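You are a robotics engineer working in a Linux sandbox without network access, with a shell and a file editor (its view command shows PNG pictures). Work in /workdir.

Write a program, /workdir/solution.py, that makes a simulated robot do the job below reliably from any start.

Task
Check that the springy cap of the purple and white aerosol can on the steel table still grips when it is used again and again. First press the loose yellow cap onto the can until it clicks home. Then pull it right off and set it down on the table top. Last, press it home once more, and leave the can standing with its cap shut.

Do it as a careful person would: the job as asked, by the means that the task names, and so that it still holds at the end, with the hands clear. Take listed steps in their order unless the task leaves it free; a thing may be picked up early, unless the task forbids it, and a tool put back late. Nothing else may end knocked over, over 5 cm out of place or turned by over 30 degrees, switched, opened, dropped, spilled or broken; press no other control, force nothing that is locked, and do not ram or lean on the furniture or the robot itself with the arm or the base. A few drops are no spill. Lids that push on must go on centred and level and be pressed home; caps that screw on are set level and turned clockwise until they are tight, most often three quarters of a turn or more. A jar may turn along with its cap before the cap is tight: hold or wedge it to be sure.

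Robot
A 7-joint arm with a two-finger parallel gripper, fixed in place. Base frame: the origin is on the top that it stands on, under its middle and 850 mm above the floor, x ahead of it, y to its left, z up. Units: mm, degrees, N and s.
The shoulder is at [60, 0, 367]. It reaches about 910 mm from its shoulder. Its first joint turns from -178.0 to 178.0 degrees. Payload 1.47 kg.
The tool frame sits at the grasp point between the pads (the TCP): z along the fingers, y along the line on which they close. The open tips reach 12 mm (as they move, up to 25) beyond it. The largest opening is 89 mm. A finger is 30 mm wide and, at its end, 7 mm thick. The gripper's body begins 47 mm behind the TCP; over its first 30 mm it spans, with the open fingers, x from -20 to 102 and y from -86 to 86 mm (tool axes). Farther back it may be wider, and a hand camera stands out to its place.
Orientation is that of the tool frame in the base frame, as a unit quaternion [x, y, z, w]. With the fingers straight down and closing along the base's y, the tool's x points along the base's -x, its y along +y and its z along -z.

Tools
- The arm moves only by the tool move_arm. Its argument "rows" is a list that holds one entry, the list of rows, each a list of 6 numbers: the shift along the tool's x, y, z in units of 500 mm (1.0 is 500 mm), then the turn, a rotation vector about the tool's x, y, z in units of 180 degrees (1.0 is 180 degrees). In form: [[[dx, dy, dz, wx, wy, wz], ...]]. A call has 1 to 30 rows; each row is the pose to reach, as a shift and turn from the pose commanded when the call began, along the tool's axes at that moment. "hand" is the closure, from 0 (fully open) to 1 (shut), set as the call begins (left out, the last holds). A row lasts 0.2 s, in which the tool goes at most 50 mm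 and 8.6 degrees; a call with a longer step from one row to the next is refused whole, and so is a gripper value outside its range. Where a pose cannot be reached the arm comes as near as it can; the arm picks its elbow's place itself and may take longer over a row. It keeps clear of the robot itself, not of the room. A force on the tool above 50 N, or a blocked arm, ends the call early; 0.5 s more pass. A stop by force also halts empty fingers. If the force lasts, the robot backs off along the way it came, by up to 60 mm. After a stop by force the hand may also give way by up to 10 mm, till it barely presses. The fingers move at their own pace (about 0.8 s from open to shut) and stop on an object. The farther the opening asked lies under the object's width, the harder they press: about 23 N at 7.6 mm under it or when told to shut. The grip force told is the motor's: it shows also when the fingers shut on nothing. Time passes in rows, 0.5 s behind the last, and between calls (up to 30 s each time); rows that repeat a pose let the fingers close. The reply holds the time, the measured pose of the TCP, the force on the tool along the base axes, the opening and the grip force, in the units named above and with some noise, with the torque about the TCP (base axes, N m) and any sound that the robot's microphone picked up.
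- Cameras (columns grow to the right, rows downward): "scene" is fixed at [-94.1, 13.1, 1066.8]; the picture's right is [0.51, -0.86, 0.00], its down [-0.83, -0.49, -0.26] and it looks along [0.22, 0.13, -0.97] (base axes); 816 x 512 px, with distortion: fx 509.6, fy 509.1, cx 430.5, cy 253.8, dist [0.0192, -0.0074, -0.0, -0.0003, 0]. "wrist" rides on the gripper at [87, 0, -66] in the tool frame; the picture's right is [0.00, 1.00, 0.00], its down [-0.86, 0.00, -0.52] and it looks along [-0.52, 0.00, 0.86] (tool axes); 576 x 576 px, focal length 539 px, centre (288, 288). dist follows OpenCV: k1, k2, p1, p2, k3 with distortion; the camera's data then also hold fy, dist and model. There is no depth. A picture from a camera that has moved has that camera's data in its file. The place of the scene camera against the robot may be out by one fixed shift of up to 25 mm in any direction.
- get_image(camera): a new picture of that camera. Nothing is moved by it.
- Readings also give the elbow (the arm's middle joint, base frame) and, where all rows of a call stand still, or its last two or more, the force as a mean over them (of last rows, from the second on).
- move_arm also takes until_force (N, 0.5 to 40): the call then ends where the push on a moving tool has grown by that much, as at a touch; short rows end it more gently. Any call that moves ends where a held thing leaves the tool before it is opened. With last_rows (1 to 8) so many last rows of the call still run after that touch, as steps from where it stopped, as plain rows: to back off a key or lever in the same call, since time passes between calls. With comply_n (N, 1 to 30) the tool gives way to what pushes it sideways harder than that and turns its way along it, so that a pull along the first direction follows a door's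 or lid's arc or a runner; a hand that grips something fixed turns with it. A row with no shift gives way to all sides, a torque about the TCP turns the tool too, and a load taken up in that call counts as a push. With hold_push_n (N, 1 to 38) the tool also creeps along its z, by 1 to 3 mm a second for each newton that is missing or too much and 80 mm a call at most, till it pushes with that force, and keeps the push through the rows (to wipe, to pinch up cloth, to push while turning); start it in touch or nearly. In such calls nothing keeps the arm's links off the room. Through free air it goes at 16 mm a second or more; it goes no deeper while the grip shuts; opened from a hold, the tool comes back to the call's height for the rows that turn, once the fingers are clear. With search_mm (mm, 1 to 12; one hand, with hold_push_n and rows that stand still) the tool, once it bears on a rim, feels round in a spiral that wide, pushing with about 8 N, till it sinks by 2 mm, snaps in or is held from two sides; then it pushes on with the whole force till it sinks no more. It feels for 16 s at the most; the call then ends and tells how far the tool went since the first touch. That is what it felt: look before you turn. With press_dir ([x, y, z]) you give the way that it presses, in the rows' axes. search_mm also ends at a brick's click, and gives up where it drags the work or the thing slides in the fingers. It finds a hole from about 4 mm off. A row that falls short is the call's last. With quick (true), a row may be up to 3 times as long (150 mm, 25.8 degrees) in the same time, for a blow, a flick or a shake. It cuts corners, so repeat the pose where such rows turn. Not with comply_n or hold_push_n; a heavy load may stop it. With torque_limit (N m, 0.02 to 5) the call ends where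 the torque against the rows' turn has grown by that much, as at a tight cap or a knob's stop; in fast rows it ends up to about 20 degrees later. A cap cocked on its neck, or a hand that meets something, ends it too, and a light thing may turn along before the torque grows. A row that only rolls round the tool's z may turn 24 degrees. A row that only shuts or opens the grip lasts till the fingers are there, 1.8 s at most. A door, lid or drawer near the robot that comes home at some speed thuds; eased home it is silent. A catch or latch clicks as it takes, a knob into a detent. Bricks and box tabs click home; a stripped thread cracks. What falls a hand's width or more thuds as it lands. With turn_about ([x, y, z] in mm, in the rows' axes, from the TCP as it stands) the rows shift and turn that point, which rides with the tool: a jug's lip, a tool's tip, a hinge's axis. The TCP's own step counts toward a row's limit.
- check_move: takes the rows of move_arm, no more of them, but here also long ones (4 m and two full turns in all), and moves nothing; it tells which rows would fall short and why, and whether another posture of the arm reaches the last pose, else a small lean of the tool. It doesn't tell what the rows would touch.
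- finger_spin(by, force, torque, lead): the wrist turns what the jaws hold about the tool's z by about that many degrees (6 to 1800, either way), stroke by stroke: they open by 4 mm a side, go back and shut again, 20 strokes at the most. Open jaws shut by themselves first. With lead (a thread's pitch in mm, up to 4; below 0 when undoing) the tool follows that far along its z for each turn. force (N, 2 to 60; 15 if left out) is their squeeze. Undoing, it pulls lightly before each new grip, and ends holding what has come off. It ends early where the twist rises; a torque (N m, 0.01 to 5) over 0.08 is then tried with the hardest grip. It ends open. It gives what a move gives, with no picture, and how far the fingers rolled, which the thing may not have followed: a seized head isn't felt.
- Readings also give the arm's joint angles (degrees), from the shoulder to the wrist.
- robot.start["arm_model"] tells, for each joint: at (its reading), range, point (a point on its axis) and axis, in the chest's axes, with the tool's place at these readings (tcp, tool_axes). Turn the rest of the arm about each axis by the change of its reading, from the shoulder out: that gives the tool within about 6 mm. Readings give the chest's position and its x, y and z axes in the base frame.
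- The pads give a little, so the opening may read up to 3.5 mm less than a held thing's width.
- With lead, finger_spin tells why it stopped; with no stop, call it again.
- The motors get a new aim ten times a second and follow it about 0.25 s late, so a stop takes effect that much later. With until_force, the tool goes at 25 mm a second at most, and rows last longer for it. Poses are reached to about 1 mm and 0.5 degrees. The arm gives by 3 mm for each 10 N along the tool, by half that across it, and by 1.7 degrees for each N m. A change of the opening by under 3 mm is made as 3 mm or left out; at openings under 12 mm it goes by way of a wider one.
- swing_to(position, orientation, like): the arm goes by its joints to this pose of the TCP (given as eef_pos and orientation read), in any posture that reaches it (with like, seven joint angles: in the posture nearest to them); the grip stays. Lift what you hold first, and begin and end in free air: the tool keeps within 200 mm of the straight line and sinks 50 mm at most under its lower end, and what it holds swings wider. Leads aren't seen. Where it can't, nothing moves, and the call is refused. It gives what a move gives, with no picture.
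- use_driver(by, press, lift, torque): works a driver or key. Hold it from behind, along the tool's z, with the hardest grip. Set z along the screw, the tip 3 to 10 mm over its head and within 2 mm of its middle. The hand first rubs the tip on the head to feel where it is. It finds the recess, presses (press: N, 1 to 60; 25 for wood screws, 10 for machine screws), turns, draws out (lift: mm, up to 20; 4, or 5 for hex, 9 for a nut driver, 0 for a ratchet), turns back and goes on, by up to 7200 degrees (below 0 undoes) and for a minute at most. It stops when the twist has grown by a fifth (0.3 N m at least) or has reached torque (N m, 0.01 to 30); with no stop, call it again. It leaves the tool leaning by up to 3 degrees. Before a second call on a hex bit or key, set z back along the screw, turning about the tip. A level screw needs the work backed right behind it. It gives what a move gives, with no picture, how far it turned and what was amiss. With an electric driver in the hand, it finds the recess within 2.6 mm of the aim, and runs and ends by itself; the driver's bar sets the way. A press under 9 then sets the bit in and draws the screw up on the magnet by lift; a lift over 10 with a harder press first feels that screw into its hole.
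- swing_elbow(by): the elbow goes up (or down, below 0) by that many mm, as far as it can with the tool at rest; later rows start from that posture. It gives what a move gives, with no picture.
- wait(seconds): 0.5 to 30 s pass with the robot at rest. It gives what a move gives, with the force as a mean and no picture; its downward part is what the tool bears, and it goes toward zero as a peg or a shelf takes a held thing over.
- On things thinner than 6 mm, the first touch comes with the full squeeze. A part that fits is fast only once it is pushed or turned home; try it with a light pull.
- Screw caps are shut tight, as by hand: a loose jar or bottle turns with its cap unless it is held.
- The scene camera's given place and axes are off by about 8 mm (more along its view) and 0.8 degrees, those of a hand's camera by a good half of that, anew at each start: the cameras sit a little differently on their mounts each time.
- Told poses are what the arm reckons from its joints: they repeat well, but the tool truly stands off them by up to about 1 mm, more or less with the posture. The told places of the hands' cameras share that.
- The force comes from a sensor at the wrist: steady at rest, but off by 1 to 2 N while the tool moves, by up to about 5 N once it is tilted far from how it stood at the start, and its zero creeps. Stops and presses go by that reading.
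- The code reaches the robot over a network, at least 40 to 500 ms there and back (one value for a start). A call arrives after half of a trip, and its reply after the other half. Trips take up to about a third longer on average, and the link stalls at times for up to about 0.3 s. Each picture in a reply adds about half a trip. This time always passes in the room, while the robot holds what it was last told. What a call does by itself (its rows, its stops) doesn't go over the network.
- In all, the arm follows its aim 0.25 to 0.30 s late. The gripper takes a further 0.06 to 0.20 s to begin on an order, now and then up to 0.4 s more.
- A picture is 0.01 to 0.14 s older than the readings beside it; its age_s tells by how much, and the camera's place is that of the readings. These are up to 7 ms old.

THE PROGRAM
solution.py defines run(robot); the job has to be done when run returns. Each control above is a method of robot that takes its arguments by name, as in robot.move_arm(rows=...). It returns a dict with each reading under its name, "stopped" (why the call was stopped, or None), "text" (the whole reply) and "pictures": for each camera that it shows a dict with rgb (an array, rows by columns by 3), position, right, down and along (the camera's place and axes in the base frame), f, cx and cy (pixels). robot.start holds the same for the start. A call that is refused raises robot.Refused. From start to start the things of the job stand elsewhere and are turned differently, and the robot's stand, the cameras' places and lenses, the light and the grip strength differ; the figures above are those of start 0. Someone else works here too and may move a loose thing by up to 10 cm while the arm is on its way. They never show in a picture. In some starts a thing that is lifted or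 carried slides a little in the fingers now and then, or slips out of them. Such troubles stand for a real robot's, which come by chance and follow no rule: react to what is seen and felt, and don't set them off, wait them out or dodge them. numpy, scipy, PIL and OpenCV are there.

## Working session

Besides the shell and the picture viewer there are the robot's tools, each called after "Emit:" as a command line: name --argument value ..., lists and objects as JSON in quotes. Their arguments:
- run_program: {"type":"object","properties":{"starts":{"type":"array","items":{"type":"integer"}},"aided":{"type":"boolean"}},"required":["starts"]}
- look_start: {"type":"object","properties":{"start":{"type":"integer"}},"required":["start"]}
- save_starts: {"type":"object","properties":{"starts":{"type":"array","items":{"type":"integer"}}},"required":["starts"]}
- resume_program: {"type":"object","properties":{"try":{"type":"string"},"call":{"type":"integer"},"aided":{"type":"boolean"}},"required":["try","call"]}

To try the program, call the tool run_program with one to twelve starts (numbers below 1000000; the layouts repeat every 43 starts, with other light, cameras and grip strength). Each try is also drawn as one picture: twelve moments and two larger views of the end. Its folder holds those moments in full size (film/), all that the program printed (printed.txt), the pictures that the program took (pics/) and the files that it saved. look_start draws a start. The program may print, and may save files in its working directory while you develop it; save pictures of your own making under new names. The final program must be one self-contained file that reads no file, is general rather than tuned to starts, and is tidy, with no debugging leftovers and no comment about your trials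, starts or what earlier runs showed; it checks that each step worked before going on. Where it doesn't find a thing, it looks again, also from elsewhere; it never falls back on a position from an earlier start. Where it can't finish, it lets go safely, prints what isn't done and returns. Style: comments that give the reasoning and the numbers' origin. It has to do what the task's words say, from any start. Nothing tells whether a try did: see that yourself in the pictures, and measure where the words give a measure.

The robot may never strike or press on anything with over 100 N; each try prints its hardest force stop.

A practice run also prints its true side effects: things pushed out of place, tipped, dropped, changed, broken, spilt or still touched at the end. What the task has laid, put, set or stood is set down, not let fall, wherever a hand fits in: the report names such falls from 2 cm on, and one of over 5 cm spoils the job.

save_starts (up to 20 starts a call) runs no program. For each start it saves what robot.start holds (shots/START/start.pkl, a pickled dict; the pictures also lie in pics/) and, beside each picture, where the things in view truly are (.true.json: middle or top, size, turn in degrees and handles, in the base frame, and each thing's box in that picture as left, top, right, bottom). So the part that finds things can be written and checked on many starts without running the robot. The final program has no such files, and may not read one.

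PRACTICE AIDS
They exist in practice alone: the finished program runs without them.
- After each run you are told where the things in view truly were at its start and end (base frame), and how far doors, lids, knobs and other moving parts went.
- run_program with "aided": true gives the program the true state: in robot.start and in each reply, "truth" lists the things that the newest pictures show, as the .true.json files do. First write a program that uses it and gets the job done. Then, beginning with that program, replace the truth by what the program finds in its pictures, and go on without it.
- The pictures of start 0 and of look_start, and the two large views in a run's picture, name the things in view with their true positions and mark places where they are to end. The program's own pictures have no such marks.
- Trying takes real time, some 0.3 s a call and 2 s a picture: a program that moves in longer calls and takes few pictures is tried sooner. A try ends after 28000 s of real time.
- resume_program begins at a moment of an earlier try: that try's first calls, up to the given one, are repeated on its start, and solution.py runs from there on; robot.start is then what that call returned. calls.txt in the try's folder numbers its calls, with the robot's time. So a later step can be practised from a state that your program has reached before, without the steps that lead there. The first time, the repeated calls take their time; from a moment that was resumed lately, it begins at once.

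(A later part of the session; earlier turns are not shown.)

Emit:
run_program --starts '[25,26,28,30,31,32,33,34,35,36,40,13]' --aided true

```text
start 25: the program ran to its end; ended at 187 s after 105 calls; force stops 0; side effects: none; picture: runs/075_start25/film.png
truly, at the start (base frame, mm): aerosol can middle [254.0, -84.0, 115.0], turned -121.0 degrees; steel side table top [170.0, 47.0, 0.0], turned -90.0 degrees; white hand towel middle [448.0, 107.0, 272.0], its own corners [[447.0, 198.0, 73.0], [456.0, 13.0, 75.0], [458.0, 10.0, 107.0], [457.0, 198.0, 107.0]], 5% lying open; lid middle [280.0, 100.0, 30.0], turned -90.0 degrees; paper roll of the paper towel holder middle [420.0, 135.0, 826.0], turned to 0.0 degrees (shut 0.0, open 360.0)
truly, at the end (base frame, mm): aerosol can middle [253.0, -87.0, 115.0], turned -119.0 degrees; steel side table top [170.0, 47.0, 0.0], turned -90.0 degrees; lid middle [253.0, -87.0, 230.0], turned 154.0 degrees; white hand towel middle [448.0, 107.0, 272.0], its own corners [[447.0, 198.0, 73.0], [456.0, 13.0, 75.0], [458.0, 10.0, 107.0], [457.0, 198.0, 107.0]], 5% lying open; nail brush middle [400.0, 50.0, 15.0], turned -90.0 degrees; lever of the door to the golf den middle [345.0, -405.0, 92.0], turned to -0.0 degrees (shut 0.0, open 40.0)
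truly, parts that move: paper roll of the paper towel holder turns from 0 (shut) to 360 (open) degrees: 0 at the start, 0 to 0 on the way, 0 at the end; lever of the door to the golf den turns from 0 (shut) to 40 (open) degrees: -0 at the start, -0 to -0 on the way, -0 at the end
Done

start 26: the program ran to its end; ended at 199 s after 132 calls; force stops 0; side effects: none; picture: runs/075_start26/film.png
truly, at the start (base frame, mm): aerosol can middle [348.0, 204.0, 115.0], turned -36.0 degrees; white hand towel middle [276.0, 357.0, 272.0], its own corners [[211.0, 421.0, 73.0], [348.0, 296.0, 75.0], [352.0, 295.0, 107.0], [218.0, 428.0, 107.0]], 5% lying open; lid middle [163.0, 233.0, 30.0], turned -45.0 degrees; nail brush middle [283.0, 283.0, 15.0], turned -45.0 degrees
truly, at the end (base frame, mm): aerosol can middle [346.0, 201.0, 115.0], turned -36.0 degrees; lid middle [346.0, 201.0, 230.0], turned 59.0 degrees; white hand towel middle [274.0, 358.0, 272.0], its own corners [[207.0, 421.0, 73.0], [347.0, 299.0, 74.0], [351.0, 298.0, 106.0], [214.0, 428.0, 108.0]], 5% lying open; nail brush middle [285.0, 282.0, 15.0], turned -45.0 degrees; lever of the door to the golf den middle [566.0, -77.0, 92.0], turned to -0.0 degrees (shut 0.0, open 40.0)
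truly, parts that move: lever of the door to the golf den turns from 0 (shut) to 40 (open) degrees: -0 at the start, -0 to -0 on the way, -0 at the end
Done

start 28: the program ran to its end; ended at 173 s after 110 calls; force stops 0; side effects: none; picture: runs/075_start28/film.png
truly, at the start (base frame, mm): aerosol can middle [286.0, 162.0, 115.0], turned -105.0 degrees; white hand towel middle [205.0, 428.0, 272.0], its own corners [[140.0, 492.0, 73.0], [277.0, 367.0, 75.0], [281.0, 366.0, 107.0], [147.0, 499.0, 107.0]], 5% lying open; lid middle [92.0, 304.0, 30.0], turned -45.0 degrees
truly, at the end (base frame, mm): aerosol can middle [287.0, 159.0, 115.0], turned -105.0 degrees; lid middle [287.0, 159.0, 230.0], turned 100.0 degrees; white hand towel middle [205.0, 428.0, 272.0], its own corners [[140.0, 492.0, 73.0], [277.0, 367.0, 75.0], [281.0, 366.0, 107.0], [147.0, 499.0, 107.0]], 5% lying open; nail brush middle [212.0, 354.0, 15.0], turned -45.0 degrees
truly, parts that move: lever of the door to the golf den turns from 0 (shut) to 40 (open) degrees: -0 at the start, -0 to -0 on the way, -0 at the end
Done

start 30: the program ran to its end; ended at 167 s after 106 calls; force stops 0; side effects: none; picture: runs/075_start30/film.png
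truly, at the start (base frame, mm): aerosol can middle [338.0, -132.0, 115.0], turned -146.0 degrees; white hand towel middle [398.0, 107.0, 272.0], its own corners [[397.0, 198.0, 73.0], [406.0, 13.0, 75.0], [408.0, 10.0, 107.0], [407.0, 198.0, 107.0]], 5% lying open; lid middle [230.0, 100.0, 30.0], turned -90.0 degrees
truly, at the end (base frame, mm): aerosol can middle [350.0, -130.0, 115.0], turned -145.0 degrees; lid middle [350.0, -130.0, 230.0], turned -53.0 degrees; white hand towel middle [398.0, 109.0, 272.0], its own corners [[396.0, 201.0, 73.0], [407.0, 16.0, 74.0], [409.0, 13.0, 106.0], [406.0, 201.0, 108.0]], 5% lying open; nail brush middle [350.0, 50.0, 15.0], turned -90.0 degrees; lever of the door to the golf den middle [295.0, -405.0, 92.0], turned to -0.0 degrees (shut 0.0, open 40.0)
truly, parts that move: lever of the door to the golf den turns from 0 (shut) to 40 (open) degrees: -0 at the start, -0 to -0 on the way, -0 at the end
Done

start 31: the program ran to its end; ended at 224 s after 132 calls; force stops 0; side effects: none; picture: runs/075_start31/film.png
truly, at the start (base frame, mm): aerosol can middle [266.0, 249.0, 115.0], turned 111.0 degrees; white hand towel middle [205.0, 428.0, 272.0], its own corners [[140.0, 492.0, 73.0], [277.0, 367.0, 75.0], [281.0, 366.0, 107.0], [147.0, 499.0, 107.0]], 5% lying open; lever of the door to the golf den middle [496.0, -7.0, 92.0], turned to -0.0 degrees (shut 0.0, open 40.0); nail brush middle [212.0, 354.0, 15.0], turned -45.0 degrees; lid middle [92.0, 304.0, 30.0], turned -45.0 degrees
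truly, at the end (base frame, mm): aerosol can middle [265.0, 247.0, 115.0], turned 110.0 degrees; lid middle [265.0, 247.0, 230.0], turned 102.0 degrees; white hand towel middle [205.0, 428.0, 272.0], its own corners [[140.0, 492.0, 73.0], [277.0, 367.0, 75.0], [281.0, 366.0, 107.0], [147.0, 499.0, 107.0]], 5% lying open; nail brush middle [212.0, 354.0, 15.0], turned -45.0 degrees; lever of the door to the golf den middle [496.0, -7.0, 92.0], turned to -0.0 degrees (shut 0.0, open 40.0)
truly, parts that move: lever of the door to the golf den turns from 0 (shut) to 40 (open) degrees: -0 at the start, -0 to -0 on the way, -0 at the end
Done

start 32: the program ran to its end; ended at 164 s after 100 calls; force stops 0; side effects: none; picture: runs/075_start32/film.png
truly, at the start (base frame, mm): aerosol can middle [97.0, -186.0, 115.0], turned -176.0 degrees; steel side table top [153.0, -87.0, 0.0], turned -135.0 degrees; lever of the door to the golf den middle [-42.0, -531.0, 92.0], turned to -0.0 degrees (shut 0.0, open 40.0); white hand towel middle [393.0, -240.0, 272.0], its own corners [[456.0, -176.0, 73.0], [331.0, -313.0, 75.0], [331.0, -317.0, 107.0], [464.0, -183.0, 107.0]], 5% lying open
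truly, at the end (base frame, mm): aerosol can middle [96.0, -185.0, 115.0], turned -176.0 degrees; steel side table top [153.0, -87.0, 0.0], turned -135.0 degrees; lid middle [96.0, -185.0, 230.0], turned -120.0 degrees; white hand towel middle [393.0, -240.0, 272.0], its own corners [[456.0, -176.0, 73.0], [331.0, -313.0, 75.0], [331.0, -317.0, 107.0], [464.0, -183.0, 107.0]], 5% lying open; nail brush middle [318.0, -247.0, 15.0], turned -135.0 degrees; lever of the door to the golf den middle [-42.0, -531.0, 92.0], turned to -0.0 degrees (shut 0.0, open 40.0)
truly, parts that move: lever of the door to the golf den turns from 0 (shut) to 40 (open) degrees: -0 at the start, -0 to -0 on the way, -0 at the end; paper roll of the paper towel holder turns from 0 (shut) to 360 (open) degrees: 0 at the start, 0 to 0 on the way, 0 at the end
Done

start 33: the program ran to its end; ended at 191 s after 113 calls; force stops 0; side effects: none; picture: runs/075_start33/film.png
truly, at the start (base frame, mm): aerosol can middle [341.0, 194.0, 115.0], turned 100.0 degrees; lever of the door to the golf den middle [531.0, -42.0, 92.0], turned to -0.0 degrees (shut 0.0, open 40.0); white hand towel middle [240.0, 393.0, 272.0], its own corners [[176.0, 456.0, 73.0], [313.0, 332.0, 75.0], [317.0, 331.0, 107.0], [183.0, 464.0, 107.0]], 5% lying open
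truly, at the end (base frame, mm): aerosol can middle [342.0, 193.0, 115.0], turned 95.0 degrees; lid middle [342.0, 193.0, 230.0], turned 104.0 degrees; white hand towel middle [240.0, 393.0, 272.0], its own corners [[176.0, 456.0, 73.0], [313.0, 332.0, 75.0], [317.0, 331.0, 107.0], [183.0, 464.0, 107.0]], 5% lying open; nail brush middle [247.0, 318.0, 15.0], turned -45.0 degrees; lever of the door to the golf den middle [531.0, -42.0, 92.0], turned to -0.0 degrees (shut 0.0, open 40.0)
truly, parts that move: lever of the door to the golf den turns from 0 (shut) to 40 (open) degrees: -0 at the start, -0 to -0 on the way, -0 at the end
Done

start 34: the program ran to its end; ended at 162 s after 99 calls; force stops 0; side effects: none; picture: runs/075_start34/film.png
truly, at the start (base frame, mm): aerosol can middle [128.0, -172.0, 115.0], turned -3.0 degrees; steel side table top [153.0, -87.0, 0.0], turned -135.0 degrees; white hand towel middle [393.0, -240.0, 272.0], its own corners [[456.0, -176.0, 73.0], [331.0, -313.0, 75.0], [331.0, -317.0, 107.0], [464.0, -183.0, 107.0]], 5% lying open; lid middle [269.0, -127.0, 30.0], turned -135.0 degrees
truly, at the end (base frame, mm): aerosol can middle [128.0, -168.0, 115.0], turned -5.0 degrees; steel side table top [153.0, -87.0, 0.0], turned -135.0 degrees; lid middle [128.0, -168.0, 230.0], turned 58.0 degrees; white hand towel middle [393.0, -240.0, 272.0], its own corners [[456.0, -176.0, 73.0], [331.0, -313.0, 75.0], [331.0, -317.0, 107.0], [464.0, -183.0, 107.0]], 5% lying open; nail brush middle [318.0, -247.0, 15.0], turned -135.0 degrees
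Done

start 35: the program ran to its end; ended at 179 s after 106 calls; force stops 0; side effects: none; picture: runs/075_start35/film.png
truly, at the start (base frame, mm): aerosol can middle [78.0, -189.0, 115.0], turned -157.0 degrees; white hand towel middle [428.0, -205.0, 272.0], its own corners [[492.0, -140.0, 73.0], [367.0, -277.0, 75.0], [366.0, -281.0, 106.0], [500.0, -147.0, 107.0]], 5% lying open; nail brush middle [354.0, -212.0, 15.0], turned -135.0 degrees; lid middle [304.0, -92.0, 30.0], turned -135.0 degrees
truly, at the end (base frame, mm): aerosol can middle [76.0, -189.0, 115.0], turned -157.0 degrees; steel side table top [189.0, -52.0, 0.0], turned -135.0 degrees; lid middle [76.0, -189.0, 230.0], turned -113.0 degrees; white hand towel middle [428.0, -205.0, 272.0], its own corners [[492.0, -140.0, 73.0], [367.0, -277.0, 75.0], [366.0, -281.0, 106.0], [500.0, -147.0, 107.0]], 5% lying open; lever of the door to the golf den middle [-7.0, -496.0, 92.0], turned to -0.0 degrees (shut 0.0, open 40.0); nail brush middle [354.0, -212.0, 15.0], turned -135.0 degrees
truly, parts that move: lever of the door to the golf den turns from 0 (shut) to 40 (open) degrees: -0 at the start, -0 to -0 on the way, -0 at the end; paper roll of the paper towel holder turns from 0 (shut) to 360 (open) degrees: 0 at the start, 0 to 0 on the way, 0 at the end
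Done

start 36: the program ran to its end; ended at 148 s after 91 calls; force stops 0; side effects: none; picture: runs/075_start36/film.png
truly, at the start (base frame, mm): aerosol can middle [158.0, -218.0, 115.0], turned -81.0 degrees; steel side table top [170.0, -53.0, 0.0], turned -90.0 degrees; white hand towel middle [448.0, 7.0, 272.0], its own corners [[447.0, 98.0, 73.0], [456.0, -87.0, 75.0], [458.0, -90.0, 107.0], [457.0, 98.0, 107.0]], 5% lying open; lid middle [280.0, 0.0, 30.0], turned -90.0 degrees; nail brush middle [400.0, -50.0, 15.0], turned -90.0 degrees
truly, at the end (base frame, mm): aerosol can middle [159.0, -218.0, 115.0], turned -82.0 degrees; steel side table top [170.0, -53.0, 0.0], turned -90.0 degrees; lid middle [159.0, -218.0, 230.0], turned -131.0 degrees; white hand towel middle [448.0, 7.0, 272.0], its own corners [[447.0, 98.0, 73.0], [456.0, -87.0, 75.0], [458.0, -90.0, 107.0], [457.0, 98.0, 107.0]], 5% lying open; nail brush middle [400.0, -50.0, 15.0], turned -90.0 degrees; lever of the door to the golf den middle [345.0, -505.0, 92.0], turned to -0.0 degrees (shut 0.0, open 40.0)
truly, parts that move: lever of the door to the golf den turns from 0 (shut) to 40 (open) degrees: -0 at the start, -0 to -0 on the way, -0 at the end
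Done

start 40: the program ran to its end; ended at 114 s after 83 calls; force stops 0; side effects: tile foam can was pushed out of place; picture: runs/075_start40/film.png
truly, at the start (base frame, mm): aerosol can middle [344.0, -89.0, 115.0], turned -112.0 degrees; white hand towel middle [398.0, 107.0, 272.0], its own corners [[397.0, 198.0, 73.0], [406.0, 13.0, 75.0], [408.0, 10.0, 107.0], [407.0, 198.0, 107.0]], 5% lying open; lid middle [230.0, 100.0, 30.0], turned -90.0 degrees
truly, at the end (base frame, mm): aerosol can middle [170.0, 110.0, 115.0], turned 180.0 degrees; steel side table top [120.0, 47.0, 0.0], turned -90.0 degrees; white hand towel middle [398.0, 108.0, 272.0], its own corners [[397.0, 199.0, 73.0], [405.0, 14.0, 74.0], [408.0, 11.0, 106.0], [407.0, 200.0, 108.0]], 5% lying open; lid middle [222.0, 25.0, 33.0], turned -78.0 degrees; nail brush middle [352.0, 50.0, 15.0], turned -88.0 degrees
truly, parts that move: lever of the door to the golf den turns from 0 (shut) to 40 (open) degrees: -0 at the start, -0 to -0 on the way, -0 at the end
Not done: the arm cannot get there

start 13: the program ran to its end; ended at 173 s after 105 calls; force stops 0; side effects: none; picture: runs/075_start13/film.png
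truly, at the start (base frame, mm): aerosol can middle [108.0, -194.0, 115.0], turned -58.0 degrees; steel side table top [170.0, -53.0, 0.0], turned -90.0 degrees; white hand towel middle [448.0, 7.0, 272.0], its own corners [[447.0, 98.0, 73.0], [455.0, -87.0, 75.0], [457.0, -90.0, 107.0], [457.0, 98.0, 107.0]], 5% lying open; lever of the door to the golf den middle [345.0, -505.0, 92.0], turned to -0.0 degrees (shut 0.0, open 40.0)
truly, at the end (base frame, mm): aerosol can middle [108.0, -195.0, 115.0], turned -58.0 degrees; steel side table top [170.0, -53.0, 0.0], turned -90.0 degrees; lid middle [108.0, -195.0, 230.0], turned 129.0 degrees; white hand towel middle [448.0, 7.0, 272.0], its own corners [[447.0, 98.0, 73.0], [455.0, -87.0, 75.0], [457.0, -90.0, 107.0], [457.0, 98.0, 107.0]], 5% lying open; nail brush middle [400.0, -50.0, 15.0], turned -90.0 degrees
truly, parts that move: lever of the door to the golf den turns from 0 (shut) to 40 (open) degrees: -0 at the start, -0 to -0 on the way, -0 at the end; cold lever of the sink tap turns from 0 (shut) to 80 (open) degrees: 0 at the start, 0 to 0 on the way, 0 at the end
Done
```

```bash
cd /workdir/dev; python3 brief.py 075; grep -H route ../runs/075*/log.txt | grep -v CHECK | cut -c13-; cut -c1-200 ../runs/075_start40/log.txt | sed -n '/route/,$p' | grep -v "seated None"
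```

```text
075_start13 t 173 pics 17 1:F ^ ^ 9:F 30:PRESS+ 55:pop@rub2 83:PRESS+ Done
075_start25 t 187 pics 23 1:F 5:F 8:F 11:F 14:F 34:PRESS+ 58:pop@rub3 86:snap@press_cap[172, -113, 277] Done
075_start26 t 198 pics 22 1:F 23:PRESS+ 30:CHE 31:CHE 32:CHE 33:CHE 34:CHE 35:CHE 36:CHE 37:CHE 38:CHE 39:CHE 40:CHE 41:CHE 42:CHE 64:pop@rub4 82:STOP@press_cap/pick_cap/grasp_cap 84:F 88:F 91:F 110:PRESS+ Done
075_start28 t 173 pics 18 1:F 5:F 26:PRESS+ 33:CHE 34:CHE 35:CHE 36:CHE 37:CHE 38:CHE 39:CHE 40:CHE 41:CHE 42:CHE 61:pop@rub4 91:PRESS+ Done
075_start30 t 167 pics 16 1:F 4:F 23:PRESS+ 30:CHE 31:CHE 32:CHE 33:CHE 34:CHE 35:CHE 57:pop@rub4 85:PRESS+ Done
075_start31 t 224 pics 17 1:F 23:PRESS+ 60:pop@rub3 90:PRESS+ Done
075_start32 t 164 pics 14 1:F 6:REF 7:REF ^ ^ 27:PRESS+ 51:pop@rub2 79:PRESS+ Done
075_start33 t 191 pics 15 1:F 21:PRESS+ 28:CHE 29:CHE 30:CHE 31:CHE 32:CHE 33:CHE 34:CHE 35:CHE 36:CHE 37:CHE 38:CHE 39:CHE 40:CHE 41:CHE 42:CHE 43:CHE 44:CHE 62:pop@rub2 92:PRESS+ Done
075_start34 t 162 pics 16 1:F 22:PRESS+ 47:pop@rub2 77:PRESS+ Done
075_start35 t 179 pics 17 1:F ^ ^ 29:PRESS+ 55:pop@rub3 85:PRESS+ Done
075_start36 t 148 pics 18 1:F 5:F 26:PRESS+ 45:pop@rub2 75:PRESS+ Done
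075_start40 t 114 pics 13 1:F 4:F 25:PRESS+ 32:CHE 33:CHE 34:CHE 35:CHE 36:CHE 37:CHE 64:pop@rub2 72:thud@lower_cap[275, 26, 190] 72:LOST@put_cap_on_table/set_down_cap/lower_cap 82:CHE Not done: the arm cannot get there
start13/log.txt:     route [ 108.8 -200.8] 2 -> [ 125. -169.] 69
start25/log.txt:     route [259.5 -88.6] 3 -> [ 177. -117.] -45
start26/log.txt:     route [349.7 201.3] -180 -> [177. 200.] -135
start28/log.txt:     route [286.6 157.2] -171 -> [177. 200.] -135
start30/log.txt:     route [ 345.7 -138. ] 179 -> [ 177. -117.] 120
start31/log.txt:     route [263.2 245. ] 180 -> [177.  166.6] 35
start32/log.txt:     route [  93.9 -186.8] 1 -> [  97.3 -169. ] 63
start33/log.txt:     route [340.  189.8] -179 -> [177.  183.3] -132
start34/log.txt:     route [ 131.  -177.7] 2 -> [ 125. -169.] 69
start35/log.txt:     route [  73.9 -190.3] 1 -> [  97.3 -169. ] 63
start36/log.txt:     route [ 172.5 -214.5] 90 -> [ 125. -169.] 69
start40/log.txt:     route [339.1 -86.9] 175 -> [177.  116.6] 45
32 pull_cap/plan_route/reaches CHECK would fall short: row 13 (row 13: the arm would meet the robot's body; short by 8.0 mm and 212.0 degrees; another posture of the a
33 pull_cap/plan_route/reaches CHECK would fall short: row 13 (row 13: the arm would meet the robot's body; short by 8.0 mm and 202.0 degrees; another posture of the a
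34 pull_cap/plan_route/reaches CHECK would fall short: row 13 (row 13: the arm would meet the robot's body; short by 8.0 mm and 201.0 degrees; another posture of the a
35 pull_cap/plan_route/reaches CHECK would fall short: row 14 (row 14: the arm would meet the robot's body; short by 7.0 mm and 198.0 degrees; another posture of the a
36 pull_cap/plan_route/reaches CHECK would fall short: row 13 (row 13: the arm would meet the robot's body; short by 7.0 mm and 211.0 degrees; another posture of the a
37 pull_cap/plan_route/reaches CHECK would fall short: row 14 (row 14: the arm would meet the robot's body; short by 7.0 mm and 199.0 degrees; another posture of the a
     route [339.1 -86.9] 175 -> [177.  116.6] 45
39 t55 pull_cap/lift [339.5 -87.4 242.6] F [-0.6 -0.4 -5. ] w 65.6 g 27.7   
40 t56 pull_cap/carry [339.4 -87.4 243.1] F [-0.3 -0.3 -5.2] w 65.6 g 27.9   
41 t56 pull_cap/carry [323.7 -82.  241.6] F [-0.4 -0.2 -4.3] w 65.6 g 27.8   
42 t58 pull_cap/carry [309.2 -76.9 243.4] F [-0.5 -0.1 -4.5] w 65.6 g 27.7   
43 t59 pull_cap/carry [292.9 -73.3 241.9] F [-0.4 -0.1 -4.7] w 65.6 g 27.6   
44 t60 pull_cap/carry [282.9 -61.  242.9] F [-0.3 -0.4 -4.9] w 65.6 g 27.5   
45 t61 pull_cap/carry [274.9 -48.1 243.2] F [-0.4 -0.4 -4.9] w 65.6 g 27.9   
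46 t62 pull_cap/carry [266.9 -34.1 242.3] F [-0.5 -0.1 -4.4] w 65.6 g 27.6   
47 t63 pull_cap/carry [259.  -20.3 242.1] F [-0.8 -0.5 -4.7] w 65.6 g 28.2   
48 t64 pull_cap/carry [251.4  -6.5 243.4] F [-0.6 -0.1 -4.7] w 65.6 g 27.6   
49 t65 pull_cap/carry [241.9   6.8 242.5] F [-0.7 -0.4 -4.3] w 65.6 g 27.4   
50 t66 pull_cap/carry [234.3  20.6 242. ] F [-0.9 -0.6 -4.6] w 65.6 g 27.9   
51 t67 pull_cap/carry [226.   34.4 243.2] F [-0.4 -0.4 -4.5] w 65.6 g 27.7   
52 t68 pull_cap/carry [217.9  48.4 242. ] F [-0.4 -0.5 -4.4] w 65.6 g 27.9   
53 t69 pull_cap/carry [209.7  62.1 243.1] F [-0.7 -0.5 -4.8] w 65.6 g 27.5   
54 t70 pull_cap/carry [201.7  75.5 242.1] F [-0.1 -0.6 -4.1] w 65.6 g 28.5   
55 t72 pull_cap/carry [193.   89.6 243. ] F [-0.6 -0.4 -4.2] w 65.6 g 27.3   
56 t73 pull_cap/carry [185.6 102.3 242.9] F [-0.6 -0.5 -4.3] w 65.6 g 28.0   
57 t74 pull_cap/carry [177.4 117.  243.1] F [-0.6 -0.7 -4.4] w 65.6 g 27.9   
58 t76 pull_cap/rub/stand_can [177.1 116.6 233.8] F [-0.6 -0.4 -4.7] w 65.6 g 27.4  stopped in row 7: the force on the tool changed by as much as wa 
59 t77 pull_cap/rub [176.7 116.7 237.4] F [-0.6 -0.1 -4.5] w 65.6 g 27.8   
60 t80 pull_cap/rub [172.2 116.7 250.8] F [-0.5 -0.5 -4.5] w 65.6 g 28.1   
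     push 5.0 0.0 0.0
61 t82 pull_cap/rub [178.2 116.  238.2] F [-0.2 -0.5 -4. ] w 65.6 g 27.9   
62 t84 pull_cap/rub [169.7 117.1 249.9] F [-0.6 -0.6 -4.6] w 65.6 g 27.8   
     push 7.5 0.0 -0.1
63 t86 pull_cap/rub [175.8 116.4 238.6] F [ 0.  -0.2 -4.3] w 65.6 g 27.9   
64 t89 pull_cap/rub [166.6 116.9 250.5] F [-0.5 -0.5  0.3] w 65.6 g 27.6   ['heard: pop']
65 t91 pull_cap [166.8 116.4 305.4] F [-0.2 -0.4  0.4] w 65.6 g 17.5   
66 pull_cap/note PIC wrist [('aer', [170.0, 110.0, 115.0], 0), ('lid', [167.0, 111.0, 302.0], 0)]
     can [169.3 114.    3.5] [-0.1 -0.1] sup [0.  0.4 0.8 1.  1.  0.8 0.5 0.3]
67 t92 put_cap_on_table/set_down_cap/lower_cap/go_over/draw_in [166.9 117.1 319.3] F [-0.2 -0.6  0.1] w 65.6 g 17.9 [ 33 -63  18 160   7  90 -50]  
68 t94 put_cap_on_table/set_down_cap/lower_cap/go_over/swing_to [239.1  21.3 320.2] F [ 0.  -0.3  0.2] w 65.6 g 17.1 [  7 -51   0 156   0  86   0]  
70 t96 put_cap_on_table/set_down_cap/lower_cap/go_over [274.5  27.5 269.8] F [0.  0.2 0.4] w 65.6 g 17.7 [  7 -39   0 158   0  73   0]  
71 put_cap_on_table/set_down_cap/lower_cap PIC wrist [('aer', [170.0, 110.0, 115.0], 0), ('lid', [269.0, 27.0, 266.0], 1)]
     held [271.   28.1 239.2] [ 0.6 -0. ] sup [1.  0.4 0.  0.8]
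72 t100 put_cap_on_table/set_down_cap/lower_cap [275.   25.9 189.8] F [0.3 0.  0.4] w 58.4 g 0.1  stopped in row 4: the held thing left the tool; the commanded po ['heard: thud']
73 t101 put_cap_on_table/set_down_cap/lower_cap/grip [275.1  25.9 190. ] F [ 0.2 -0.2  0.2] w 54.4 g 0.1   
74 t103 put_cap_on_table/set_down_cap/grip [275.1  25.9 190. ] F [ 0.2 -0.3  0.2] w 88.4 g 0.2   
75 t104 put_cap_on_table/set_down_cap [275.   25.7 234.3] F [ 0.4 -0.2  0.1] w 88.4 g 0.1   
76 put_cap_on_table/set_down_cap/note PIC wrist [('aer', [170.0, 110.0, 115.0], 0), ('lid', [222.0, 25.0, 33.0], 90)]
     can [173.9 110.1   3.4] [-0.2  0.1] sup [0.2 0.5 0.7 0.5 0.8 0.  0.  0.9]
     cap 1.00 [193.7  20.   34.2] [56. 12.] sup [0.9 0.7 0.7 0.8]
77 t107 put_cap_on_table/release/grip [275.2  25.6 234.1] F [-0.1 -0.1  0.1] w 88.4 g 0.0   
78 t108 put_cap_on_table/release [274.9  25.8 295.7] F [-0.1  0.2  0.2] w 88.4 g 0.0   
79 put_cap_on_table/note PIC wrist [('aer', [170.0, 110.0, 115.0], 0), ('lid', [222.0, 25.0, 33.0], 90)]
     can [173.9 110.3   3.8] [-0.  0.] sup [0.4 0.9 0.8 0.6 1.  0.6 0.3 0.9]
     cap 0.99 [193.9  20.6  34. ] [56.2 11. ] sup [1.  0.9 0.6 1. ]
80 t110 put_cap_on_table/pick_cap/grasp_cap/go_over/draw_in [238.9  21.3 319.4] F [ 0.1 -0.2  0.2] w 88.4 g 0.0 [  6 -51   0 156   0  86  -1]  
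81 t113 put_cap_on_table/pick_cap/grasp_cap/go_over/swing_to [271.3  33.6 320.1] F [0.  0.3 0. ] w 88.4 g 0.1 [ -3 -54   0 159  12  78  73]  
82 put_cap_on_table/pick_cap/grasp_cap/go_over/reaches CHECK would fall short: row 5 (row 5: the arm would meet the robot's body; short by 93.0 mm and 0.0 degrees; another posture of the arm 
Not done: the arm cannot get there
83 t114 give_up/let_go/grip [271.2  33.7 319.8] F [ 0.1  0.5 -0.1] w 88.4 g 0.0   
```

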